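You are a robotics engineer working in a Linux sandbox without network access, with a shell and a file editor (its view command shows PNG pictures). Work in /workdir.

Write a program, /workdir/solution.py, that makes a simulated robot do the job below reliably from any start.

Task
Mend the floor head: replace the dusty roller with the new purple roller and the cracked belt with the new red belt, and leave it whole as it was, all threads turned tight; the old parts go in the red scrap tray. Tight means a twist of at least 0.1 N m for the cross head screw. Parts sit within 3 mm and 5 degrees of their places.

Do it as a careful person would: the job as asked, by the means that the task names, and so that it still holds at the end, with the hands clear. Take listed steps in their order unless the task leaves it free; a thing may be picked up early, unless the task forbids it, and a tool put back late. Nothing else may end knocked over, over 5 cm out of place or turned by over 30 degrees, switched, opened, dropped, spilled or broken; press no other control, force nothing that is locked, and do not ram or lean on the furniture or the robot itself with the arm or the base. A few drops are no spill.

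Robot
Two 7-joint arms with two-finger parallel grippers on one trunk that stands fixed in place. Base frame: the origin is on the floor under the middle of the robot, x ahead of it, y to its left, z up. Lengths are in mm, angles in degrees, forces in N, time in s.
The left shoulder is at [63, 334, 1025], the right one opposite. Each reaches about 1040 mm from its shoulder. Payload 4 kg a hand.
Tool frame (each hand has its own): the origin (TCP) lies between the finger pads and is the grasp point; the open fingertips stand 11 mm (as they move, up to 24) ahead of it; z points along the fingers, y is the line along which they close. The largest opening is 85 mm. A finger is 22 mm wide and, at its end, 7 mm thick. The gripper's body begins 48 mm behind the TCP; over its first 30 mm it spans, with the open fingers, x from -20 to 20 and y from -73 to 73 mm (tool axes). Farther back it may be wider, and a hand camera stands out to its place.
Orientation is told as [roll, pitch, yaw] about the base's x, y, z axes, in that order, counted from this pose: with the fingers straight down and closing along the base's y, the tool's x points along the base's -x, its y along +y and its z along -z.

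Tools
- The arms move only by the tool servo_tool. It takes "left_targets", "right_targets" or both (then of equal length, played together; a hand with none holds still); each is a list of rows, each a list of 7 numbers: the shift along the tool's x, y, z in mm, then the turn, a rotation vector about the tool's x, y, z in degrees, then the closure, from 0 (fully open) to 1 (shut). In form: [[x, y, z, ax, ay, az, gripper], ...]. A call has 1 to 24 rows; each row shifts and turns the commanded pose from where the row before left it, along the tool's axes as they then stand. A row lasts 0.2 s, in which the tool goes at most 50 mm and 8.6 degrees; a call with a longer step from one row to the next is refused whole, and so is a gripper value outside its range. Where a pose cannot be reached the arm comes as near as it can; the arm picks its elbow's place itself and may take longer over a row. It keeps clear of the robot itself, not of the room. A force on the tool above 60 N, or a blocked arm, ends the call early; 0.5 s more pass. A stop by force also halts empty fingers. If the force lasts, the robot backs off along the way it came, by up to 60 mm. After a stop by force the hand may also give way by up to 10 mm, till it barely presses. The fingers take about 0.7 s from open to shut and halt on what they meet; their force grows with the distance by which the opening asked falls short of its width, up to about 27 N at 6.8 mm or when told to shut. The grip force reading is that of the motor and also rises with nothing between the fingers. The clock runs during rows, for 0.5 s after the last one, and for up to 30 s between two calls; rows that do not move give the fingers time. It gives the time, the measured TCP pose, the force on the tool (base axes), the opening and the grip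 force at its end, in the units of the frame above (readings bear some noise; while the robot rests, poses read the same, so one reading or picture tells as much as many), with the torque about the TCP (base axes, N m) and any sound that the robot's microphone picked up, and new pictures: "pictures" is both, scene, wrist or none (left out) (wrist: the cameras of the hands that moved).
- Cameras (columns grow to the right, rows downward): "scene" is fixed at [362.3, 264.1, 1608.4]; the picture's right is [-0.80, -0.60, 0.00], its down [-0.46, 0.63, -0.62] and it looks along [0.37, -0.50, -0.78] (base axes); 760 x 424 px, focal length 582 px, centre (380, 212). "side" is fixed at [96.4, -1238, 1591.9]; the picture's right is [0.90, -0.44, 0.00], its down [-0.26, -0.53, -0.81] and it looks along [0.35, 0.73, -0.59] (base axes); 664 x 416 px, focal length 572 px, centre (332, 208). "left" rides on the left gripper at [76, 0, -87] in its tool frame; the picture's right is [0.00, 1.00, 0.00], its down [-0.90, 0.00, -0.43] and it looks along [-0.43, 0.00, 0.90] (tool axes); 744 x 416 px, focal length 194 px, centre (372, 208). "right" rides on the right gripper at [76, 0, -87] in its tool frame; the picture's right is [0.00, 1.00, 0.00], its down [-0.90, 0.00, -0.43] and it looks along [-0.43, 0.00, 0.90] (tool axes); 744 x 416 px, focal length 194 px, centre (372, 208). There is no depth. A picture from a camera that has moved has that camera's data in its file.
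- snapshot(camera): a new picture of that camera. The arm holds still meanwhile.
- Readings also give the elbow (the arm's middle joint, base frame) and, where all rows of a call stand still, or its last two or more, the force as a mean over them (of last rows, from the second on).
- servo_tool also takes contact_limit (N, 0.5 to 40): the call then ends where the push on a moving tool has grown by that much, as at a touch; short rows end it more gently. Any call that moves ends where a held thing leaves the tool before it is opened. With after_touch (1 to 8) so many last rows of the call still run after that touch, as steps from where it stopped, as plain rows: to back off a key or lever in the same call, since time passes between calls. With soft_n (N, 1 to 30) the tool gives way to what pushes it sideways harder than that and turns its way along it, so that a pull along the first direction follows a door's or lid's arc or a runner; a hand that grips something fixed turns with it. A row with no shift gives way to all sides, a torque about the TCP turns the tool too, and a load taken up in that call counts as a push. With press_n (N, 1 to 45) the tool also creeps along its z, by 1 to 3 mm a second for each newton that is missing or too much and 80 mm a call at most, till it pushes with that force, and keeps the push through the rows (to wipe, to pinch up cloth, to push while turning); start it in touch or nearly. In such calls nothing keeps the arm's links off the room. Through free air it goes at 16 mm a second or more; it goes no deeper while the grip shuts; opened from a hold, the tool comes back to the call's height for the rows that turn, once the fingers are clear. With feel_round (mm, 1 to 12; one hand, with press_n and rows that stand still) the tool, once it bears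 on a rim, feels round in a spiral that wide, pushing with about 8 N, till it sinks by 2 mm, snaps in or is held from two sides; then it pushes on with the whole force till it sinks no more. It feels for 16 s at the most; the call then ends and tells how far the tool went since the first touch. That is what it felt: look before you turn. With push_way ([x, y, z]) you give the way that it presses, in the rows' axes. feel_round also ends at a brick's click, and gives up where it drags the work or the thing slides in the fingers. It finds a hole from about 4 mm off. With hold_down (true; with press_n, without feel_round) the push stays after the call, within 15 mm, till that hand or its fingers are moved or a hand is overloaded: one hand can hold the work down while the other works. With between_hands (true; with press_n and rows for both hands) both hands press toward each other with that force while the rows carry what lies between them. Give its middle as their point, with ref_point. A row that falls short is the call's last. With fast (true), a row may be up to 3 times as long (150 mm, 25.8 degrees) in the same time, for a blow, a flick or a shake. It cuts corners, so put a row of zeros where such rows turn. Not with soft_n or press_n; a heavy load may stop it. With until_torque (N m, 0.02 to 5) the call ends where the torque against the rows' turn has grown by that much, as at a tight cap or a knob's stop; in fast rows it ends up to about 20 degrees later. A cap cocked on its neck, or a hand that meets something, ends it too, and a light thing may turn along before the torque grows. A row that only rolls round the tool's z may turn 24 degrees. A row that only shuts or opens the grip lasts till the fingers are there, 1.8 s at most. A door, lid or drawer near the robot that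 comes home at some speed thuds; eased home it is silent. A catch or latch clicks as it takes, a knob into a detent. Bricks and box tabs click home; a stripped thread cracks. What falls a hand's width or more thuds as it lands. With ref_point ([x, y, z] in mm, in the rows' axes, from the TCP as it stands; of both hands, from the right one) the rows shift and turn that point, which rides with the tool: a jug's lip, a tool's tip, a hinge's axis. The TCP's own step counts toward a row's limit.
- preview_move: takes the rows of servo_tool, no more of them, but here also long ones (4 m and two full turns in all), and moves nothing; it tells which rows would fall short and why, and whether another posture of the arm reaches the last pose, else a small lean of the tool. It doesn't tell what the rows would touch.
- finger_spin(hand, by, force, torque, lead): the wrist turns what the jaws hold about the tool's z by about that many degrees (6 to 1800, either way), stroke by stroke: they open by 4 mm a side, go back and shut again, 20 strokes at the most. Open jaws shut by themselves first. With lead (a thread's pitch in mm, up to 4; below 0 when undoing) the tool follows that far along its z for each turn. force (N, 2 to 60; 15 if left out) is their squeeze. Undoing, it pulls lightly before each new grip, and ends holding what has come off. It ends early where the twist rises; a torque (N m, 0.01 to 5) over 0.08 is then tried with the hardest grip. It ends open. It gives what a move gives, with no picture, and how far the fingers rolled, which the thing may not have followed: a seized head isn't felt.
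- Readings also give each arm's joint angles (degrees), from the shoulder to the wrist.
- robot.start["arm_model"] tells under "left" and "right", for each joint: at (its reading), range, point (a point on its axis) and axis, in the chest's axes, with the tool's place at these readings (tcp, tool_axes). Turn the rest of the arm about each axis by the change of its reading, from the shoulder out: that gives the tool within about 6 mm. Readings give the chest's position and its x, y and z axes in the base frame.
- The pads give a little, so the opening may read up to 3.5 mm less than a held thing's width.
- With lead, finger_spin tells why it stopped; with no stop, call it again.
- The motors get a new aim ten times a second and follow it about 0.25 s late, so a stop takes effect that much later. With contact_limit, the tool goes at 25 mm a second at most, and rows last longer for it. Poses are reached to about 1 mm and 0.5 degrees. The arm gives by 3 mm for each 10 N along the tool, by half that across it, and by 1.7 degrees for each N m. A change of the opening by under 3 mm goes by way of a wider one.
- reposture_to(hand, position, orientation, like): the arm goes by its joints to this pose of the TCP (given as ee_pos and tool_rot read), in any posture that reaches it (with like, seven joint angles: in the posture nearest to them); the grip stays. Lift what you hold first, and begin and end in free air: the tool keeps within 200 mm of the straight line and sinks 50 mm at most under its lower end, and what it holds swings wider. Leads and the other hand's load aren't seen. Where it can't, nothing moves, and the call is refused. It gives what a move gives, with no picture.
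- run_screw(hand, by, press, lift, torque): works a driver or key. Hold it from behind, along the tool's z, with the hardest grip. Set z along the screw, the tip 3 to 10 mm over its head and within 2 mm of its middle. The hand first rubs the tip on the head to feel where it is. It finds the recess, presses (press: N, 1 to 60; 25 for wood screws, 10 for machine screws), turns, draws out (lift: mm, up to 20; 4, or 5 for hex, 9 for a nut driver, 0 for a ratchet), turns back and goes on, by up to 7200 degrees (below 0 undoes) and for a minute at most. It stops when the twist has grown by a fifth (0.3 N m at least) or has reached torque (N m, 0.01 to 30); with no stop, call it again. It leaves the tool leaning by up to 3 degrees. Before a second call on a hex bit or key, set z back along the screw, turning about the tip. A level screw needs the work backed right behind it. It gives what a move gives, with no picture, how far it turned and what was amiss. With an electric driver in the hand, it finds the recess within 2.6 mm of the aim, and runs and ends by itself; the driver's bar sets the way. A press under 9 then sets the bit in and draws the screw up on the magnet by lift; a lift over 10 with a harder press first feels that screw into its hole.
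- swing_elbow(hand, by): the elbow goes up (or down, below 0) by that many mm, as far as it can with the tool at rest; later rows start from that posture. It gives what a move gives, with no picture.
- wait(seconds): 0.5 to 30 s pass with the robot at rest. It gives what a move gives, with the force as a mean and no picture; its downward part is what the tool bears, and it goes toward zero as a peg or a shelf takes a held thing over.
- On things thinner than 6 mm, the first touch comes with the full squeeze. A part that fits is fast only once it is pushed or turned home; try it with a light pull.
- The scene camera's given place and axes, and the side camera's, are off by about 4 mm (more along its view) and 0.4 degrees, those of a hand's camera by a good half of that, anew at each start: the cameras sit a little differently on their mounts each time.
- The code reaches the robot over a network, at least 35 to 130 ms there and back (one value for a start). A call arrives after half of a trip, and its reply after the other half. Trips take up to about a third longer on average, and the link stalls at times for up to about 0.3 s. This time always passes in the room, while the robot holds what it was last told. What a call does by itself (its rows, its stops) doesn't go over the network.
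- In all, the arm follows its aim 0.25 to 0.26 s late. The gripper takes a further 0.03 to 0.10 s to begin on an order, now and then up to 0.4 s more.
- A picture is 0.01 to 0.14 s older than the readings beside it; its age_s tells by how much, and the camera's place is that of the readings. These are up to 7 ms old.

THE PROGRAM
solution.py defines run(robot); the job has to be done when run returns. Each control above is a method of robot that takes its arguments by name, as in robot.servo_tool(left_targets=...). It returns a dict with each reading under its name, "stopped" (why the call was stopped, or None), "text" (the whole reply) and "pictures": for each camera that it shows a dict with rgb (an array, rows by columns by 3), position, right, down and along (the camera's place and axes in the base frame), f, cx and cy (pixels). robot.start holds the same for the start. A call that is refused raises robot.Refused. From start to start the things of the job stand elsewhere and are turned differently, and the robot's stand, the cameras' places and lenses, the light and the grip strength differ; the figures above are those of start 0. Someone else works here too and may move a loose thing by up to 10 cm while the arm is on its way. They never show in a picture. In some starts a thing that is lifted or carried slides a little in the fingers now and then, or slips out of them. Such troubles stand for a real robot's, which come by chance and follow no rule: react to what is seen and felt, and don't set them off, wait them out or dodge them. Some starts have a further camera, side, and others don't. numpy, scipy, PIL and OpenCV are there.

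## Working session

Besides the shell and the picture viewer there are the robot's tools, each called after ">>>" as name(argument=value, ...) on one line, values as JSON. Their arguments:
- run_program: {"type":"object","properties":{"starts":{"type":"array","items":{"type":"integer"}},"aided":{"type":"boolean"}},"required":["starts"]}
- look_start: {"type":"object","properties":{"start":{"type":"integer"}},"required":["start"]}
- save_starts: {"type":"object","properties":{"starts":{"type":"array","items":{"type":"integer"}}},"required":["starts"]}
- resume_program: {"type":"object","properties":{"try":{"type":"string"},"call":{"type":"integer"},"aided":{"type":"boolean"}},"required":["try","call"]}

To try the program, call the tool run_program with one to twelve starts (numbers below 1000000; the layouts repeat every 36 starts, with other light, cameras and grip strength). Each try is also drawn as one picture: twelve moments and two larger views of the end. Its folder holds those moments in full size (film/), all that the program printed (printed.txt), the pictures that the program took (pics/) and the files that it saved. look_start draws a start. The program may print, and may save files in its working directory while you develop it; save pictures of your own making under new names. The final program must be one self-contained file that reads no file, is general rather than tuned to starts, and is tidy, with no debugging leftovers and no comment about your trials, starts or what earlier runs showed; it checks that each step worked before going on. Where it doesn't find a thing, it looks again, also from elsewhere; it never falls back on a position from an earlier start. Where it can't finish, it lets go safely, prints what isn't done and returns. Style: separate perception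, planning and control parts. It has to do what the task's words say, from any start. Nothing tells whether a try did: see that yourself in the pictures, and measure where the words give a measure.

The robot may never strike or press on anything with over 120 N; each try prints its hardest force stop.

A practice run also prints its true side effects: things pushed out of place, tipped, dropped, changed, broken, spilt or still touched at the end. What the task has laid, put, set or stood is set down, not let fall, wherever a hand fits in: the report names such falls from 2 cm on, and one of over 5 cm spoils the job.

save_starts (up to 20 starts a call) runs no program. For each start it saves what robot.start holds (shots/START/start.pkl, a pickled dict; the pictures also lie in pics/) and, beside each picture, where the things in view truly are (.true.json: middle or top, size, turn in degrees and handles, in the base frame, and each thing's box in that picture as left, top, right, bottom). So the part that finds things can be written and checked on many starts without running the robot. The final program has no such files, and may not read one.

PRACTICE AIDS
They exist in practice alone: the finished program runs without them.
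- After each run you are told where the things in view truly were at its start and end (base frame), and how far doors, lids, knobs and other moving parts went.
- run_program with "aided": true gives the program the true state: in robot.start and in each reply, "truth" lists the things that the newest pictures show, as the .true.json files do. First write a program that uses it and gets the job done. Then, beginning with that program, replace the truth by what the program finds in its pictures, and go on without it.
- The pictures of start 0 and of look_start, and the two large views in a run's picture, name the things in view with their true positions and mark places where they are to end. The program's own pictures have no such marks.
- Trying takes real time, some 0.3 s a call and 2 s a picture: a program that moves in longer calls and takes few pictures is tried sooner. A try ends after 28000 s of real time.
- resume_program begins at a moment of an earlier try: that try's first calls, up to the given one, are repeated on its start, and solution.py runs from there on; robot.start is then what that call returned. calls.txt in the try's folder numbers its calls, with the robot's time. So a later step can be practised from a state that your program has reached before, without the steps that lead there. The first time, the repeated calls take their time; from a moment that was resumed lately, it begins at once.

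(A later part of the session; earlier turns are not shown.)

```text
truly, parts that move: way bar (green end pushed in: it drives in; red: o slides from -5 (shut) to 5 (open) mm: -5 at the start, -5 to 5 on the way, 5 at the end; electric cross screwdriver shaft turns from 0 (shut) to 360 (open) degrees: 0 at the start, 0 to 11649.9 on the way, 4573.9 at the end; blue mailer right front ear turns from 90 (shut) to 0 (open) degrees: -0 at the start, -0 to -0 on the way, -0 at the end; blue mailer right wall top turns from 90 (shut) to 0 (open) degrees: 0 at the start, 0 to 0 on the way, 0 at the end; blue mailer right inner wall turns from 90 (shut) to 0 (open) degrees: 0 at the start, 0 to 0 on the way, 0 at the end; blue mailer right outer wall turns from 90 (shut) to 0 (open) degrees: -0 at the start, -0 to -0 on the way, -0 at the end; blue mailer front wall turns from 90 (shut) to 0 (open) degrees: 0 at the start, 0 to 0 on the way, 0 at the end
ok 0

start 72: the program ran to its end; ended at 807 s after 428 calls; force stops 0; side effects: none; picture: runs/072_start72/film.png
truly, at the start (base frame, mm): purple roller middle [513.0, -279.0, 738.0], turned 88.0 degrees; red belt middle [584.0, -435.0, 741.0], turned -90.0 degrees; yellow belt cover middle [685.0, -146.0, 767.0], turned -90.0 degrees; grey sole plate middle [685.0, -263.0, 786.0], turned -90.0 degrees; cross head screw middle [693.0, -188.0, 781.0], turned -90.0 degrees; cross head screw middle [741.0, -205.0, 781.0], turned -90.0 degrees; dusty roller middle [647.0, -253.0, 760.0], turned -90.0 degrees; scrap top [658.0, -570.0, 724.0], turned -90.0 degrees; yellow bristle strip middle [610.0, -725.0, 785.0], turned -90.0 degrees; red scrap tray middle [658.0, -570.0, 732.0],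 turned -90.0 degrees; green bristle strip middle [660.0, -725.0, 785.0], turned -90.0 degrees; electric cross screwdriver middle [829.0, -460.0, 879.0], turned -90.0 degrees; green bristle strip middle [710.0, -725.0, 785.0], turned -90.0 degrees; way bar (green end pushed in: it drives in; red: o middle [834.0, -460.0, 828.0], slid to -5.0 (shut -5.0, open 5.0); yellow bristle strip middle [760.0, -725.0, 785.0], turned -90.0 degrees; electric cross screwdriver shaft middle [828.0, -460.0, 775.0], turned to 0.0 degrees (shut 0.0, open 360.0)
truly, at the end (base frame, mm): purple roller middle [647.0, -254.0, 760.0], turned -90.0 degrees; red belt middle [676.0, -149.0, 760.0], turned -88.0 degrees; yellow belt cover middle [685.0, -146.0, 767.0], turned -90.0 degrees; grey sole plate middle [685.0, -264.0, 786.0], turned -90.0 degrees; cross head screw middle [693.0, -188.0, 781.0], turned 60.0 degrees; cross head screw middle [741.0, -205.0, 781.0], turned -164.0 degrees; dusty roller middle [658.0, -582.0, 742.0], turned 0.0 degrees; cracked belt middle [660.0, -542.0, 737.0], turned -89.0 degrees; scrap top [658.0, -570.0, 724.0], turned -90.0 degrees; blue mailer right front ear middle [477.0, 461.0, 721.0], turned to -0.0 degrees (shut 90.0, open 0.0); blue mailer right inner wall middle [560.0, 381.0, 721.0], turned to 0.0 degrees (shut 90.0, open 0.0); blue mailer right wall top middle [560.0, 415.0, 721.0], turned to 0.0 degrees (shut 90.0, open 0.0); blue mailer right outer wall middle [560.0, 450.0, 721.0], turned to -0.0 degrees (shut 90.0, open 0.0); electric cross screwdriver middle [828.0, -463.0, 879.0], turned -90.0 degrees; red scrap tray middle [658.0, -570.0, 732.0], turned -90.0 degrees; yellow bristle strip middle [610.0, -725.0, 785.0], turned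 -90.0 degrees
truly, parts that move: way bar (green end pushed in: it drives in; red: o slides from -5 (shut) to 5 (open) mm: -5 at the start, -5 to 5 on the way, 5 at the end; electric cross screwdriver shaft turns from 0 (shut) to 360 (open) degrees: 0 at the start, 0 to 11731.6 on the way, 4762.5 at the end; blue mailer right front ear turns from 90 (shut) to 0 (open) degrees: -0 at the start, -0 to -0 on the way, -0 at the end; blue mailer right wall top turns from 90 (shut) to 0 (open) degrees: 0 at the start, 0 to 0 on the way, 0 at the end; blue mailer right inner wall turns from 90 (shut) to 0 (open) degrees: 0 at the start, 0 to 0 on the way, 0 at the end; blue mailer right outer wall turns from 90 (shut) to 0 (open) degrees: -0 at the start, -0 to -0 on the way, -0 at the end; blue mailer front wall turns from 90 (shut) to 0 (open) degrees: 0 at the start, 0 to 0 on the way, 0 at the end
ok 0

start 73: the program ran to its end; ended at 936 s after 490 calls; force stops 0; side effects: none; picture: runs/072_start73/film.png
truly, at the start (base frame, mm): purple roller middle [552.0, -248.0, 743.0], turned -90.0 degrees; red belt middle [619.0, -402.0, 733.0], turned 72.0 degrees; yellow belt cover middle [685.0, -146.0, 767.0], turned -90.0 degrees; grey sole plate middle [685.0, -263.0, 786.0], turned -90.0 degrees; cross head screw middle [693.0, -188.0, 781.0], turned -90.0 degrees; dusty roller middle [647.0, -253.0, 760.0], turned -90.0 degrees; scrap top [658.0, -570.0, 724.0], turned -90.0 degrees; electric cross screwdriver middle [829.0, -460.0, 879.0], turned -90.0 degrees; red scrap tray middle [658.0, -570.0, 732.0], turned -90.0 degrees; yellow bristle strip middle [610.0, -725.0, 785.0], turned -90.0 degrees; way bar (green end pushed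 in: it drives in; red: o middle [834.0, -460.0, 828.0], slid to -5.0 (shut -5.0, open 5.0); green bristle strip middle [660.0, -725.0, 785.0], turned -90.0 degrees; green bristle strip middle [710.0, -725.0, 785.0], turned -90.0 degrees; electric cross screwdriver shaft middle [828.0, -460.0, 775.0], turned to 0.0 degrees (shut 0.0, open 360.0); yellow bristle strip middle [760.0, -725.0, 785.0], turned -90.0 degrees
truly, at the end (base frame, mm): purple roller middle [647.0, -253.0, 760.0], turned -90.0 degrees; red belt middle [676.0, -148.0, 760.0], turned -89.0 degrees; yellow belt cover middle [685.0, -146.0, 767.0], turned -90.0 degrees; grey sole plate middle [685.0, -263.0, 786.0], turned -90.0 degrees; cross head screw middle [693.0, -188.0, 781.0], turned -174.0 degrees; dusty roller middle [664.0, -585.0, 742.0], turned -179.0 degrees; cracked belt middle [662.0, -544.0, 737.0], turned -89.0 degrees; scrap top [658.0, -570.0, 724.0], turned -90.0 degrees; blue mailer right front ear middle [477.0, 461.0, 721.0], turned to -0.0 degrees (shut 90.0, open 0.0); blue mailer right wall top middle [560.0, 415.0, 721.0], turned to 0.0 degrees (shut 90.0, open 0.0); blue mailer right inner wall middle [560.0, 381.0, 721.0], turned to 0.0 degrees (shut 90.0, open 0.0); blue mailer right outer wall middle [560.0, 450.0, 721.0], turned to -0.0 degrees (shut 90.0, open 0.0); electric cross screwdriver middle [829.0, -460.0, 879.0], turned -90.0 degrees; red scrap tray middle [658.0, -570.0, 732.0], turned -90.0 degrees; yellow bristle strip middle [610.0, -725.0, 785.0], turned -90.0 degrees; blue mailer front wall middle [475.0, 580.0, 721.0], turned to 0.0 degrees (shut 90.0, open 0.0)
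truly, parts that move: way bar (green end pushed in: it drives in; red: o slides from -5 (shut) to 5 (open) mm: -5 at the start, -5 to 5 on the way, 5 at the end; electric cross screwdriver shaft turns from 0 (shut) to 360 (open) degrees: 0 at the start, 0 to 13297.2 on the way, 6092 at the end; blue mailer right front ear turns from 90 (shut) to 0 (open) degrees: -0 at the start, -0 to -0 on the way, -0 at the end; blue mailer right wall top turns from 90 (shut) to 0 (open) degrees: 0 at the start, 0 to 0 on the way, 0 at the end; blue mailer right inner wall turns from 90 (shut) to 0 (open) degrees: 0 at the start, 0 to 0 on the way, 0 at the end; blue mailer right outer wall turns from 90 (shut) to 0 (open) degrees: -0 at the start, -0 to -0 on the way, -0 at the end; blue mailer front wall turns from 90 (shut) to 0 (open) degrees: 0 at the start, 0 to 0 on the way, 0 at the end; blue mailer right back ear turns from 90 (shut) to 0 (open) degrees: 0 at the start, 0 to 0 on the way, 0 at the end
ok 1

start 75: the program ran to its end; ended at 803 s after 433 calls; force stops 0; side effects: none; picture: runs/072_start75/film.png
truly, at the start (base frame, mm): purple roller middle [552.0, -248.0, 743.0], turned -90.0 degrees; red belt middle [611.0, -476.0, 733.0], turned -113.0 degrees; yellow belt cover middle [685.0, -146.0, 767.0], turned -90.0 degrees; grey sole plate middle [685.0, -263.0, 786.0], turned -90.0 degrees; cross head screw middle [693.0, -188.0, 781.0], turned -90.0 degrees; cross head screw middle [741.0, -205.0, 781.0], turned -90.0 degrees; dusty roller middle [647.0, -253.0, 760.0], turned -90.0 degrees; scrap top [658.0, -570.0, 724.0], turned -90.0 degrees; electric cross screwdriver middle [829.0, -460.0, 879.0], turned -90.0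 degrees; red scrap tray middle [658.0, -570.0, 732.0], turned -90.0 degrees; way bar (green end pushed in: it drives in; red: o middle [834.0, -460.0, 828.0], slid to -5.0 (shut -5.0, open 5.0); yellow bristle strip middle [610.0, -725.0, 785.0], turned -90.0 degrees; green bristle strip middle [660.0, -725.0, 785.0], turned -90.0 degrees
truly, at the end (base frame, mm): purple roller middle [647.0, -253.0, 760.0], turned -90.0 degrees; red belt middle [676.0, -149.0, 760.0], turned -89.0 degrees; yellow belt cover middle [686.0, -146.0, 767.0], turned -90.0 degrees; grey sole plate middle [685.0, -263.0, 786.0], turned -90.0 degrees; cross head screw middle [693.0, -188.0, 781.0], turned -46.0 degrees; cross head screw middle [741.0, -205.0, 781.0], turned -117.0 degrees; dusty roller middle [662.0, -589.0, 743.0], turned -179.0 degrees; cracked belt middle [659.0, -545.0, 737.0], turned -89.0 degrees; scrap top [658.0, -570.0, 724.0], turned -90.0 degrees; blue mailer right front ear middle [476.0, 461.0, 721.0], turned to -0.0 degrees (shut 90.0, open 0.0); blue mailer right wall top middle [560.0, 415.0, 721.0], turned to 0.0 degrees (shut 90.0, open 0.0); blue mailer right inner wall middle [560.0, 381.0, 721.0], turned to 0.0 degrees (shut 90.0, open 0.0); blue mailer right outer wall middle [560.0, 450.0, 721.0], turned to -0.0 degrees (shut 90.0, open 0.0); electric cross screwdriver middle [829.0, -462.0, 879.0], turned -90.0 degrees; red scrap tray middle [658.0, -570.0, 732.0], turned -90.0 degrees; blue mailer front wall middle [475.0, 580.0, 721.0], turned to 0.0 degrees (shut 90.0, open 0.0)
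truly, parts that move: way bar (green end pushed in: it drives in; red: o slides from -5 (shut) to 5 (open) mm: -5 at the start, -5 to 5 on the way, 5 at the end; blue mailer right front ear turns from 90 (shut) to 0 (open) degrees: -0 at the start, -0 to -0 on the way, -0 at the end; blue mailer right wall top turns from 90 (shut) to 0 (open) degrees: 0 at the start, 0 to 0 on the way, 0 at the end; blue mailer right inner wall turns from 90 (shut) to 0 (open) degrees: 0 at the start, 0 to 0 on the way, 0 at the end; blue mailer right outer wall turns from 90 (shut) to 0 (open) degrees: -0 at the start, -0 to -0 on the way, -0 at the end; blue mailer front wall turns from 90 (shut) to 0 (open) degrees: 0 at the start, 0 to 0 on the way, 0 at the end; electric cross screwdriver shaft turns from 0 (shut) to 360 (open) degrees: 0 at the start, 0 to 11270.6 on the way, 4182.9 at the end
ok 0

start 77: the program ran to its end; ended at 790 s after 425 calls; force stops 0; side effects: none; picture: runs/072_start77/film.png
truly, at the start (base frame, mm): purple roller middle [552.0, -298.0, 743.0], turned -90.0 degrees; red belt middle [584.0, -485.0, 741.0], turned -90.0 degrees; yellow belt cover middle [685.0, -196.0, 767.0], turned -90.0 degrees; grey sole plate middle [685.0, -313.0, 786.0], turned -90.0 degrees; cross head screw middle [693.0, -238.0, 781.0], turned -90.0 degrees; cross head screw middle [741.0, -255.0, 781.0], turned -90.0 degrees; dusty roller middle [647.0, -303.0, 760.0], turned -90.0 degrees; scrap top [658.0, -620.0, 724.0], turned -90.0 degrees; red scrap tray middle [658.0, -620.0, 732.0], turned -90.0 degrees; yellow bristle strip middle [610.0, -775.0, 785.0], turned -90.0 degrees; electric cross screwdriver middle [829.0, -510.0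, 879.0], turned -90.0 degrees; address label middle [713.0, 200.0, 795.0], turned -90.0 degrees
truly, at the end (base frame, mm): purple roller middle [647.0, -303.0, 760.0], turned -90.0 degrees; red belt middle [676.0, -199.0, 760.0], turned -89.0 degrees; yellow belt cover middle [685.0, -196.0, 767.0], turned -90.0 degrees; grey sole plate middle [685.0, -313.0, 786.0], turned -90.0 degrees; cross head screw middle [693.0, -238.0, 781.0], turned -108.0 degrees; cross head screw middle [741.0, -255.0, 781.0], turned 39.0 degrees; dusty roller middle [656.0, -634.0, 742.0], turned -180.0 degrees; cracked belt middle [658.0, -593.0, 737.0], turned -90.0 degrees; scrap top [658.0, -619.0, 724.0], turned -90.0 degrees; blue mailer right front ear middle [476.0, 411.0, 721.0], turned to -0.0 degrees (shut 90.0, open 0.0); blue mailer right outer wall middle [560.0, 400.0, 721.0], turned to -0.0 degrees (shut 90.0, open 0.0); blue mailer right wall top middle [560.0, 365.0, 721.0], turned to 0.0 degrees (shut 90.0, open 0.0); blue mailer front wall middle [475.0, 530.0, 721.0], turned to 0.0 degrees (shut 90.0, open 0.0); blue mailer right inner wall middle [560.0, 331.0, 721.0], turned to 0.0 degrees (shut 90.0, open 0.0); electric cross screwdriver middle [828.0, -509.0, 879.0], turned -90.0 degrees; blue mailer middle [560.0, 530.0, 721.0], turned -90.0 degrees
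truly, parts that move: blue mailer right front ear turns from 90 (shut) to 0 (open) degrees: -0 at the start, -0 to -0 on the way, -0 at the end; blue mailer right outer wall turns from 90 (shut) to 0 (open) degrees: -0 at the start, -0 to -0 on the way, -0 at the end; blue mailer right wall top turns from 90 (shut) to 0 (open) degrees: 0 at the start, 0 to 0 on the way, 0 at the end; blue mailer front wall turns from 90 (shut) to 0 (open) degrees: 0 at the start, 0 to 0 on the way, 0 at the end; blue mailer right inner wall turns from 90 (shut) to 0 (open) degrees: 0 at the start, 0 to 0 on the way, 0 at the end; blue mailer right back ear turns from 90 (shut) to 0 (open) degrees: 0 at the start, 0 to 0 on the way, 0 at the end; blue mailer back wall turns from 90 (shut) to 0 (open) degrees: -0 at the start, -0 to -0 on the way, -0 at the end; way bar (green end pushed in: it drives in; red: o slides from -5 (shut) to 5 (open) mm: -5 at the start, -5 to 5 on the way, 5 at the end
ok 0

start 95: the program ran to its end; ended at 928 s after 484 calls; force stops 0; side effects: none; picture: runs/072_start95/film.png
truly, at the start (base frame, mm): purple roller middle [552.0, -248.0, 743.0], turned -90.0 degrees; red belt middle [583.0, -389.0, 724.0], turned -51.0 degrees; yellow belt cover middle [685.0, -146.0, 767.0], turned -90.0 degrees; grey sole plate middle [685.0, -263.0, 786.0], turned -90.0 degrees; cross head screw middle [693.0, -188.0, 781.0], turned -90.0 degrees; cross head screw middle [741.0, -205.0, 781.0], turned -90.0 degrees; dusty roller middle [647.0, -253.0, 760.0], turned -90.0 degrees; scrap top [658.0, -570.0, 724.0], turned -90.0 degrees; yellow bristle strip middle [610.0, -725.0, 785.0], turned -90.0 degrees; green bristle strip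 middle [660.0, -725.0, 785.0], turned -90.0 degrees; red scrap tray middle [658.0, -570.0, 732.0], turned -90.0 degrees; electric cross screwdriver middle [829.0, -460.0, 879.0], turned -90.0 degrees; green bristle strip middle [710.0, -725.0, 785.0], turned -90.0 degrees
truly, at the end (base frame, mm): purple roller middle [647.0, -254.0, 760.0], turned -90.0 degrees; red belt middle [676.0, -149.0, 760.0], turned -88.0 degrees; yellow belt cover middle [685.0, -146.0, 767.0], turned -90.0 degrees; grey sole plate middle [685.0, -263.0, 786.0], turned -90.0 degrees; cross head screw middle [693.0, -188.0, 781.0], turned 2.0 degrees; cross head screw middle [741.0, -205.0, 781.0], turned 173.0 degrees; dusty roller middle [661.0, -584.0, 742.0], turned -180.0 degrees; cracked belt middle [660.0, -545.0, 737.0], turned -89.0 degrees; scrap top [659.0, -570.0, 724.0], turned -90.0 degrees; blue mailer right front ear middle [477.0, 461.0, 721.0], turned to -0.0 degrees (shut 90.0, open 0.0); blue mailer right wall top middle [560.0, 415.0, 721.0], turned to 0.0 degrees (shut 90.0, open 0.0); blue mailer right inner wall middle [560.0, 381.0, 721.0], turned to 0.0 degrees (shut 90.0, open 0.0); blue mailer right outer wall middle [560.0, 450.0, 721.0], turned to -0.0 degrees (shut 90.0, open 0.0); electric cross screwdriver middle [830.0, -460.0, 879.0], turned -90.0 degrees; blue mailer front wall middle [475.0, 580.0, 721.0], turned to 0.0 degrees (shut 90.0, open 0.0); red scrap tray middle [659.0, -570.0, 732.0], turned -90.0 degrees
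truly, parts that move: blue mailer right front ear turns from 90 (shut) to 0 (open) degrees: -0 at the start, -0 to -0 on the way, -0 at the end; blue mailer right wall top turns from 90 (shut) to 0 (open) degrees: 0 at the start, 0 to 0 on the way, 0 at the end; blue mailer right inner wall turns from 90 (shut) to 0 (open) degrees: 0 at the start, 0 to 0 on the way, 0 at the end; blue mailer right outer wall turns from 90 (shut) to 0 (open) degrees: -0 at the start, -0 to -0 on the way, -0 at the end; blue mailer front wall turns from 90 (shut) to 0 (open) degrees: 0 at the start, 0 to 0 on the way, 0 at the end; blue mailer right back ear turns from 90 (shut) to 0 (open) degrees: 0 at the start, 0 to 0 on the way, 0 at the end; way bar (green end pushed in: it drives in; red: o slides from -5 (shut) to 5 (open) mm: -5 at the start, -5 to 5 on the way, 5 at the end; electric cross screwdriver shaft turns from 0 (shut) to 360 (open) degrees: 0 at the start, 0 to 11323.1 on the way, 4441.7 at the end
ok 0
```

```bash
cd /workdir; grep -H "SETBACK\|TRAY MOVED\|^sink" runs/072_*/log.txt | sed 's/runs.072_start//; s/.log.txt//' | cut -c1-110 | awk -F: '{if($1!=p){printf "\n%s: ",$1;p=$1}; printf "%s | ",$2}'; echo; sed -n '/STEP 1 /,$p' runs/072_start124/log.txt | grep -v "VIEW" | grep "touch\|SPOT\|SETB\|preview" | cut -c1-170 | head -30
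```

```text
110: sink [50.  46.5 -0.4] | sink [50.  46.2 -0.1] | 
124: SETBACK something is in the way of the new belt | SETBACK something is in the way of the new belt | SETBACK something is in the way of the new belt | SETBACK something is in the way of the new belt | SETBACK something is in the way of the new belt | SETBACK something is in the way of the new belt | SETBACK something is in the way of the new belt | 
125: sink [50. 58.] | sink [50.  46.1 36.6 -0.2] | sink [50.  45.1 -0. ] | 
127: sink [50.  45.  -0.3] | SETBACK the fingers missed the new belt | sink [50.  46.4  0.1] | 
133: sink [50.  49.3 -0.1] | sink [50.  46.4 -0.1] | 
72: sink [50.  46.4 -0. ] | sink [50.  46.1  0.1] | 
73: sink [50.  46.1  0.2] | SETBACK the sole plate caught on something | sink [50.  46.5 -0. ] | 
75: sink [50.  46.6 35.9 -0.5] | sink [50.  63.2] | sink [50.  45.6 -0.2] | 
77: sink [50.  45.4  0.5] | sink [50.  46.6 -0. ] | 
84: sink [50.  46.7 -0.4] | sink [50.  46.2 35.  -1.3] | 
92: sink [50.  45.1  0.5] | SETBACK the right arm fell short of a pose | SETBACK the fingers missed the new belt | SETBACK the new belt is not to be seen | SETBACK the new belt is not to be seen | SETBACK the new belt is not to be seen | SETBACK the new belt is not to be seen | SETBACK the new belt is not to be seen | 
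95: sink [50.  53.4] | sink [50.  57.7] | sink [50.  46.5 -0.3] | sink [50.  54.1] | sink [50.  45.6 -0.3] | 
SPOT new belt [ 827.8 -326.3  725.5] [ 65.4 -79.5 -78.1] | T 
46 r 7 c 832.5,-337.4,762.7   9.9,21.8,-107.7 F 1.1,-0.9,1.1 M 0.02,0.06,0.01 w 10.9 row 5: touch J -13,73,-19,38,-1,56,81
SETBACK something is in the way of the new belt
SPOT new belt [ 828.1 -326.3  725.1] [ 66.9 -80.5 -77.4] | T 
68 r 7 c 827.9,-326,773   14.5,7.2,-108.2 F 1.5,0.1,1.3 M 0.02,0.05,-0.02 w 11.8 row 2: touch J -5,68,-15,43,14,53,65
SETBACK something is in the way of the new belt
SPOT new belt [ 827.9 -326.3  725.5] [ 67.9 -80.8 -77.3] | T 
90 r 7 c 825.2,-331.9,772.2   15.1,-1.6,-109 F 1.7,-0.5,1.4 M 0,0.06,-0.04 w 10.0 row 2: touch J 0,70,-11,38,21,59,60
SETBACK something is in the way of the new belt
SPOT new belt [ 828.1 -326.4  725. ] [ 67.2 -80.9 -77.2] | T 
112 r 7 c 826.1,-339,769.4   12.3,22.5,-107.2 F 1.6,-1.6,0.9 M 0,0.03,0.02 w 11.2 row 3: touch J -18,71,-32,45,13,49,75
SETBACK something is in the way of the new belt
SPOT new belt [ 828.3 -326.2  725.1] [ 68.1 -81.4 -77. ] | T 
133 r 7 c 829,-331.9,771.8   -12.7,-13.1,72.3 F 2.1,-1.1,1.3 M 0.04,0.07,0.06 w 11.1 row 3: touch J -1,68,8,42,-20,54,-95
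SETBACK something is in the way of the new belt
SPOT new belt [ 828.  -326.3  725.3] [ 66.1 -79.7 -77.8] | T 
154 r 7 c 828.7,-337.6,767   10.8,22.5,-107.9 F 1.9,-0.6,0.7 M 0,0.05,0.05 w 10.5 row 4: touch J -16,72,-28,42,7,53,77
SETBACK something is in the way of the new belt
SPOT new belt [ 828.  -326.2  725.5] [ 67.1 -81.1 -77.2] | T 
175 r 7 c 829.1,-320.5,770.5   -15.1,-2.8,70.8 F -0.1,1.5,0 M -0.12,0.06,-0.06 w 11.1 row 3: touch J 7,69,18,41,-17,56,-104
SETBACK something is in the way of the new belt
```

```bash
cd /workdir; grep -n "^belt \|seated\|STEP 8\|GAUGE new belt\|SPOT new belt" runs/072_start92/log.txt | cut -c1-200; sed -n '/^belt /,$p' runs/072_start92/log.txt | head -48 | cut -c1-150
```

```text
24:SPOT new belt [ 538.7 -485.   725. ] [90.  -3.4 -3.4] | T 
46:SPOT new belt [ 538.6 -485.1  724.6] [90.  -3.4 -3.4] | T 
285:STEP 8 fit the new belt call 255 t 499.1 real 662
295:SPOT new belt [ 538.6 -485.1  725.1] [90.  -3.4 -3.4] | T 
308:GAUGE new belt [ 702.4 -142.9  902.4] [87.7  5.7  2. ] d [-0.5  0.  -0.7] [-2.1 -0.9 -3. ] 0.89 195 | T 
323:GAUGE new belt [592.2 -31.5 870.1] [-162.6   -0.4  -76.9] d [ 0.9  0.  -0.5] [-0.   0.5 -0. ] 0.65 166 | T 
341:GAUGE new belt [ 674.7 -130.1  910. ] [0.5 3.8 0. ] d [-1.4  0.   4.7] [-0.   3.9 -0. ] 0.73 161 | T 
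349:belt [ 0.6 -0.4  0.2] [ 0.5 -0.4 -0.1]
358:seated new belt [0.  3.7 0. ] [-0.  -0.   1.5] (0.8248175182481752, 226) 
381:SPOT new belt [ 675.6 -144.6  758.9] [-2.3 -0.7  2.1] | T 
405:SPOT new belt None | T 
412:SPOT new belt None | T 
421:SPOT new belt None | T 
434:SPOT new belt None | T 
441:SPOT new belt None | T 
450:SPOT new belt None | T 
463:SPOT new belt None | T 
470:SPOT new belt None | T 
479:SPOT new belt None | T 
492:SPOT new belt None | T 
499:SPOT new belt None | T 
508:SPOT new belt None | T 
521:SPOT new belt None | T 
528:SPOT new belt None | T 
537:SPOT new belt None | T 
belt [ 0.6 -0.4  0.2] [ 0.5 -0.4 -0.1]
320 r 1  685,-146.2,770.2   -0.3,4.9,-179.6 F 0.6,4,-1 M -0.01,-0.03,0.01 w 13.3  J 23,58,15,63,-15,54,-7
321 r 3  685,-146.1,770.2   -0.3,4.9,-179.7 F 0.2,3.6,-0.3 M -0.01,0.04,-0.01 w 13.4  J 23,58,15,63,-15,54,-7
322 r 15  685.6,-147.5,819.3   -0.3,4.9,-179.7 F 0.3,-0.2,0.3 M -0.02,0.01,-0.01 w 13.8  J 23,55,15,61,-14,59,-8
323 r 21  712,-60.8,866   -0.7,-2.7,36 F -0.6,0.2,0.3 M -0.01,-0.06,0.01 w 13.4  J 32,65,40,33,-37,84,-154
324 r 1  712,-60.8,866.2   -0.7,-2.8,36 F -0.2,0.1,0 M -0.03,0.04,0.04 w 85.2  J 32,65,40,33,-37,84,-154
325 VIEW 58 right
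326 r 5  716.9,-177.8,865.8   -0.7,-2.8,26.5 F 0.7,-0.3,0.6 M 0.03,0.01,0.02 w 85.2  J 27,61,44,48,-38,78,-149
327 VIEW 59 right
seated new belt [0.  3.7 0. ] [-0.  -0.   1.5] (0.8248175182481752, 226) 
328 r 1  717,-177.8,865.6   -0.7,-2.8,26.5 F 0.4,-0.8,-0.3 M 0,0,0 w 0.0  J 27,61,44,48,-38,78,-149
329 r 24  623.5,-112.7,820.4   35.2,0,179.9 F 0.8,-0.2,-0.5 M 0.04,-0.05,-0.01 w 0.0  J 43,69,28,41,4,89,-29
330 r 2  623.6,-112.9,820.8   35.2,0.1,179.8 F 0.3,1.1,-0.4 M -0.01,-0.01,-0.02 w 0.0  J 43,69,28,41,4,89,-29
331 r 17 c 624.1,-110.4,774.4   35.2,0.1,179.8 F 0.3,0.5,-0.7 M 0,0.01,0 w 0.0  J 43,73,27,41,3,86,-31
332 r 6 c 624.7,-123,775.9   35.1,0.1,179.8 F -0.2,0.6,0.1 M 0.01,-0.01,0 w 0.0  J 42,72,27,44,3,84,-30
333 r 10  624.8,-110,820.8   35.1,0.1,179.8 F 0.5,0.7,0.1 M -0.01,-0.01,-0.01 w 0.0  J 43,70,27,40,4,90,-29
334 r 8  724.6,-110.5,835.5   32,6.3,-176.1 F 0.2,-0.4,-1 M -0.01,-0.02,-0.05 w 0.0 right hand out of reach, approached as far as the arm can: row 5 (
SETBACK the right arm fell short of a pose
335 r 0 s 724.5,-110.5,835.7   32,6.3,-176.2 F -0.5,-0.2,0 M 0.01,-0.01,0 w 0.0  J 32,83,40,2,-8,103,-23
336 r 1  724.5,-110.5,835.7   32,6.3,-176.2 F 1.2,-0.4,0.2 M 0.01,0,-0.01 w 8.1  J 32,83,40,2,-8,103,-23
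337 r 13 c 718.6,-84.1,875.9   30.7,9.6,-174.2 F 0.6,0.8,-0.3 M -0.01,-0.01,0.04 w 8.1  J 39,75,45,17,-11,95,-21
338 l 3  430.8,401.2,1049.3   -0.4,-0.1,89.9 F 0,-0.4,-0.1 M 0,0.03,0.01 w 40.2  J -23,10,-15,94,2,74,98
339 r 24  712.1,-30.6,865.4   -0.8,-2.9,38.3 F 0,-0.1,0.4 M -0.01,0.03,0 w 8.1  J 33,68,44,26,-41,88,-156
340 r 1  712.1,-30.6,865.5   -0.8,-2.9,38.4 F 0.3,0.5,0.4 M 0.01,0.01,0 w 8.1  J 33,68,44,26,-41,88,-156
341 r 1  712.1,-30.6,865.5   -0.8,-2.9,38.4 F -0.1,0.3,0.2 M 0.02,0.01,0 w 85.2  J 33,68,44,26,-41,88,-156
342 VIEW 60 right
343 r 5  634.7,-115.3,865.2   -0.5,-2.6,33.8 F 0.8,-0.2,0.6 M -0.05,-0.03,-0.01 w 85.2  J 41,54,47,67,-39,71,-142
344 VIEW 61 right
345 r 6  720.2,-200.9,865   -0.7,-2.8,24.7 F -0.3,-0.4,0.7 M 0,0.02,0.01 w 85.2  J 26,61,47,48,-41,79,-147
346 VIEW 62 right
347 r 5  786.5,-128.6,872   -2,-7.5,29.2 F 0.6,0.6,0.4 M 0.02,-0.01,-0.02 w 85.2  J 20,72,45,16,-43,88,-160
348 VIEW 63 right
SPOT new belt [ 675.6 -144.6  758.9] [-2.3 -0.7  2.1] | T 
350 r 1  786.5,-128.6,872.3   -2,-7.5,29.2 F 1.1,0.1,-0.7 M 0.01,-0.01,-0.01 w 20.5  J 21,72,45,16,-43,88,-160
351 r 24  669.5,-120.6,859.4   14.5,-9.6,-178.2 F -0.4,0,-0.5 M 0.02,-0.01,0.02 w 20.5  J 28,73,39,16,-26,106,-13
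352 r 1  669.7,-120.6,859.6   14.5,-9.6,-178.3 F -0.4,-0.5,-0.8 M 0.02,0.01,0 w 20.5  J 28,73,39,16,-26,106,-13
353 VIEW 64 right
354 r 7 c 662.9,-128.5,831.4   14.5,-9.6,-178.3 F 0.4,-0.2,0.6 M 0,0.03,0 w 20.5  J 31,71,39,27,-25,98,-10
355 r 5 c 661.6,-132.4,815.1   14.5,-9.6,-178.3 F -0.9,-0.2,0.4 M 0.01,0,0 w 20.5  J 31,72,39,31,-24,95,-9
356 r 7 c 658.1,-138.5,794.5   14.5,-9.6,-178.3 F -0.2,0.2,1.1 M -0.01,0.01,-0.06 w 20.5 row 7: touch J 32,72,41,35,-26,91,-8
357 r 1  658.2,-138.6,794.5   14.5,-9.6,-178.3 F 0.6,-0.5,1 M 0.01,-0.01,-0.02 w 20.5  J 32,72,41,35,-26,91,-8
358 r 2  658.9,-137.7,797   14.4,-9.5,-178.2 F 1,0.5,2.5 M -0.01,-0.02,0.03 w 0.0  J 32,72,41,35,-26,91,-8
SETBACK the fingers missed the new belt
359 r 0 s 658.9,-137.9,797   14.4,-9.5,-178.2 F 0,1.4,2.5 M -0.02,-0.02,0 w 0.0  J 32,72,41,35,-26,91,-8
360 r 1  659.1,-137,796.4   14.3,-9.4,-178.1 F -1,2.2,2.4 M 0,0,0 w 7.8  J 32,72,40,35,-26,91,-8
361 r 12 c 666.5,-125.9,842.6   14.5,-9.5,-178.2 F -0.2,1.1,-0.3 M 0,0.02,-0.03 w 7.8  J 30,72,40,23,-26,101,-10
362 l 3  430.8,401.1,1049.3   -0.4,-0.1,89.9 F 0,-0.5,0.8 M 0.03,0.03,0 w 40.2  J -23,10,-15,94,2,74,98
363 r 23  711.9,-28.1,866.9   -0.6,-2.8,38.4 F 0.2,0.3,0 M -0.01,-0.02,0 w 7.8  J 33,69,49,25,-45,89,-156
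```

```bash
cd /workdir; sed -n '342,349p' runs/072_start92/log.txt | cut -c1-330; for d in runs/072_* runs/067_*; do echo -n "${d##*start}: "; grep -h "^belt \|seated new belt" $d/log.txt | cut -c1-52 | tr '\n' '|'; echo; done; grep -n "^BELT_SEAT\|^def in_place" -A3 src/[bd]_*.py | head -20; grep -h "red belt middle" -m1 -o runs/067_start88/* 2>/dev/null | head -2; sed -n '/STEP 1 /,/SETBACK/p' runs/072_start124/log.txt | cut -c1-150; sed -n '/STEP 1 /,/STEP 2/p' runs/067_start88/log.txt | cut -c1-150 | head -16
```

```text
312 l 21  430.6,401.3,1049.4   -0.5,-0.1,89.9 F 0.3,0.5,0 M 0.02,-0.01,0 w 40.2  J -23,10,-15,94,2,74,98
314 r 7  687.1,-130.4,816   -0.3,5,-179.6 F -0.1,-0.1,0 M -0.01,-0.02,0.01 w 8.8  J 25,56,16,60,-14,60,-9
315 r 14 c 686.8,-130,771.1   -0.3,5,-179.6 F -0.1,0.4,-0.9 M 0,0,-0.03 w 8.8  J 25,59,15,61,-15,55,-9
316 r 4 c 684.9,-133.5,770.9   -0.3,5,-179.6 F -0.7,0.4,-0.3 M 0.01,0.03,0.02 w 8.8  J 24,59,15,62,-15,54,-8
317 r 3 c 684.5,-135.6,770.4   -0.3,5,-179.6 F -0.7,-0.6,-0.1 M 0,0,-0.02 w 8.8  J 24,59,15,63,-15,54,-8
318 r 7 c 684.8,-141,770.7   -0.3,5,-179.6 F 0.6,0.5,-1.3 M 0.03,0.03,0.03 w 8.8 row 7: touch J 24,58,15,63,-15,54,-7
319 r 4 ppf 685.5,-148.9,770.2   -0.3,4.9,-179.7 F 0.3,1.6,0.7 M -0.01,0.02,-0.02 w 8.8 the right tool went since the first touch: [0.9, -7.8, -0.3] / row 4: it sank and bears again, or is held from two sides; the commanded pose is now the measured one J 23,58,15,63,-15,54,-7
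belt [ 0.6 -0.4  0.2] [ 0.5 -0.4 -0.1]
110: belt [-0.  -0.5 -0.1] [ 0.  -0.2  0.3]|seated new belt [-0.   0.2 -0. ] [ 0.  -0.   0.6] (0|
124: 
125: belt [ 0.4  0.4 -0. ] [-0.1  0.3  0.1]|seated new belt [0.2 0.9 0. ] [ 0.  -0.   1.1] (0.75|
127: belt [-0.  -0.1 -0.4] [-0.   0.3  0.2]|seated new belt [-0.1  0.7 -0. ] [ 0. -0.  1.] (0.76|
133: belt [ 1.8 -0.9  0.4] [0.2 1.1 0.1]|seated new belt [0.9 1.5 0. ] [0.  0.  1.2] (0.60231|
72: belt [ 1.4 -1.1  0.5] [0.7 0.4 1. ]|seated new belt [0.3 0.8 0. ] [0.  0.  2.1] (0.64905|
73: belt [1.4 0.4 1.1] [0.2 2.  0.4]|seated new belt [0.5 1.1 0. ] [0.  0.  1.5] (0.70149|
75: belt [-0.1  0.9  0.2] [0.5 0.4 0.2]|seated new belt [0.1 0.3 0. ] [ 0.  -0.   0.6] (0.74|
77: belt [ 1.5 -1.   1.9] [0.2 1.6 0.1]|seated new belt [0.6 0.7 0. ] [ 0.  -0.   0.6] (0.71|
84: belt [ 0.9 -0.1  0.5] [ 0.6  0.3 -0.1]|seated new belt [ 1.   0.7 -0. ] [0.  0.  0.6] (0.78|
92: belt [ 0.6 -0.4  0.2] [ 0.5 -0.4 -0.1]|seated new belt [0.  3.7 0. ] [-0.  -0.   1.5] (0.82|
95: belt [0.2 0.7 0.3] [-0.1 -0.1  0.9]|seated new belt [0.2 0.4 0. ] [ 0.  -0.   1.9] (0.80|
56: 
74: 
79: belt [1.  1.5 0.4] [-0.2  0.1  0.1]|seated new belt [0.4 0.7 0. ] [ 0.  -0.   0.5] (0.65|
80: belt [1.3 0.2 0.3] [0.4 0.8 0.7]|seated new belt [0.1 0.8 0. ] [ 0.  -0.   0.8] (0.65|
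82: belt [ 0.5 -0.8  0.4] [0.4 0.7 0. ]|seated new belt [0.9 0.2 0. ] [ 0.  -0.   0.4] (0.72|
83: belt [0.5 0.3 0.9] [-0.1  0.3  0.5]|seated new belt [0.  0.9 0. ] [ 0.  -0.   0.8] (0.68|
87: belt [0.7 0.8 0. ] [ 0.2 -0.3  0.1]|seated new belt [0.3 0.6 0. ] [0.  0.  1.3] (0.66920|
88: belt [ 1.5 -2.   0.5] [ 0.   1.2 -0.2]|seated new belt [1.  0.9 0. ] [ 0.  -0.   0.7] (0.71|
89: 
90: belt [-0.  -0.9  0. ] [-0.1 -0.2  0.6]|seated new belt [-0.1  0.5  0. ] [ 0.  -0.   0.9] (0|
91: 
97: 
src/b_shapes.py:81:BELT_SEAT = shift(-9.5, 119, -20)
src/b_shapes.py-82-SCREW_HEADS = np.array([[8.0, -86, 8], [56, -72, 8], [56, 63, 8], [8, 80, 8]])
src/b_shapes.py-83-DRIVER_TIP = np.array([0.0, 0.0, -136.0])
src/b_shapes.py-84-BIT_POINT = 1.4
--
src/d_planning.py:244:def in_place(offset):
src/d_planning.py-245-    """Whether a part that sits at an offset from its place is near enough."""
src/d_planning.py-246-    gap, angle = apart(offset, np.eye(4))
src/d_planning.py-247-    return gap < 2.4 and angle < 4
STEP 1 make room behind it call 30 t 74.5 real 118
31 r 13  786.1,-229,881.9   -3.3,-12.8,21.6 F 0.2,0.5,-0.1 M 0.03,0,0.05 w 85.1  J 18,59,32,45,-30,67,-153
32 VIEW 12 right
33 r 4  749,-299.3,874.4   -2.7,-7.9,20.7 F 0.3,-0.5,-0.5 M 0.01,-0.02,-0.02 w 85.1  J 14,56,32,52,-29,69,-147
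34 VIEW 13 right
35 r 6  788.5,-367.8,980.6   -5.6,-12.1,20.8 F -0.6,0.1,-0.1 M 0.01,0.03,-0.04 w 85.1  J 5,56,33,33,-29,81,-147
36 VIEW 14 right
37 r 5  807.8,-299.5,897.7   -8.2,-21.7,21.5 F 0,-0.4,1.4 M 0.01,0.01,0 w 85.1  J 17,54,35,58,-36,52,-143
38 VIEW 15 right
SPOT new belt [ 827.8 -326.3  725.5] [ 65.4 -79.5 -78.1] | T 
40 r 1  807.9,-299.6,897.9   -8.2,-21.7,21.5 F -0.7,-0.2,0.1 M -0.02,0.01,-0.02 w 11.3  J 17,54,35,58,-36,52,-143
41 r 24  811.1,-335.7,899.8   -11,19.5,-175.9 F -0.3,0,-0.3 M 0.04,-0.04,0.03 w 11.3  J -8,56,-5,46,-10,60,15
42 r 14  813.7,-349.9,814   10.1,21.8,-107.7 F 0.8,-0.1,0.3 M -0.03,-0.03,-0.03 w 11.3  J -15,66,-20,44,-1,56,80
43 VIEW 16 right
44 r 7 c 821.5,-344.5,788.1   10.1,21.7,-107.7 F 0,-0.4,-0.3 M 0,0,-0.01 w 11.3  J -15,69,-19,42,-1,55,81
45 r 5 c 827,-338.6,772   10.1,21.7,-107.7 F 0.2,-0.1,0.6 M -0.02,0.01,-0.03 w 11.3  J -14,71,-19,40,-1,55,80
46 r 7 c 832.5,-337.4,762.7   9.9,21.8,-107.7 F 1.1,-0.9,1.1 M 0.02,0.06,0.01 w 10.9 row 5: touch J -13,73,-19,38,-1,56,81
47 r 1  832.1,-337.2,763.5   10,21.7,-107.7 F 0.2,-1.1,0.6 M 0.01,0.03,0.01 w 11.2  J -13,73,-19,38,-1,55,81
SETBACK something is in the way of the new belt
STEP 1 make room behind it call 30 t 75.0 real 109
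31 r 11  786.5,-348,879.7   -5.2,-11.8,20.5 F 0,-0.9,-0.3 M -0.02,-0.02,0 w 85.4  J 10,58,33,47,-31,67,-144
32 VIEW 12 right
33 r 5  787.3,-253.8,881   -3.7,-12.4,20.1 F -1.5,-0.1,0.3 M 0.01,-0.02,0.02 w 85.4  J 17,59,33,45,-31,68,-153
34 VIEW 13 right
SPOT new belt [ 828.  -325.6  725.5] [ 67.1 -82.6 -75.8] | T 
36 r 1  787.5,-254.3,881.1   -3.7,-12.5,20.1 F 0.5,0.3,0.8 M -0.01,0.04,-0.03 w 12.0  J 17,59,33,45,-31,68,-153
37 r 14  824.1,-323.8,816.1   -9.7,-11.3,72.6 F -0.4,-0.7,-0.4 M -0.02,-0.01,0 w 12.0  J 2,68,20,34,-29,67,-95
38 VIEW 14 right
39 r 7 c 832,-321,789.1   -9.6,-11.3,72.5 F 0.6,-0.1,-0.6 M 0.01,-0.01,-0.02 w 12.0  J 2,71,20,32,-29,67,-96
40 r 5 c 832.9,-317.5,772   -9.6,-11.3,72.5 F -0.1,0,-0.6 M 0.04,-0.01,0 w 12.0  J 2,72,19,32,-30,65,-96
41 r 7 c 842.3,-312.5,747.5   -9.7,-11.3,72.6 F 0.6,0.9,1.6 M 0.01,0.02,0.01 w 12.0  J 2,76,20,27,-30,65,-97
42 r 2  841.5,-313,747.8   -9.6,-11.4,72.5 F -0.7,-0.5,2.6 M 0.06,0.09,0 w 3.4  J 1,76,19,27,-30,66,-97
43 r 14 c 841.2,-312.3,790.4   -9.7,-11.3,72.6 F -0.6,-0.4,0.3 M 0.02,0,-0.01 w 2.9  J 1,73,20,26,-29,69,-98
45 r 24  631,-33.2,860.1   -0.1,-10,173.7 F -0.2,0.9,-0.7 M 0.04,0.01,-0.02 w 2.9  J 27,63,8,34,-12,90,-28
46 r 5  631.6,-32.3,785.5   -0.2,-10,173.6 F 0.1,0.6,-0.3 M -0.02,-0.02,0.02 w 2.9  J 27,67,8,40,-12,81,-27
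```

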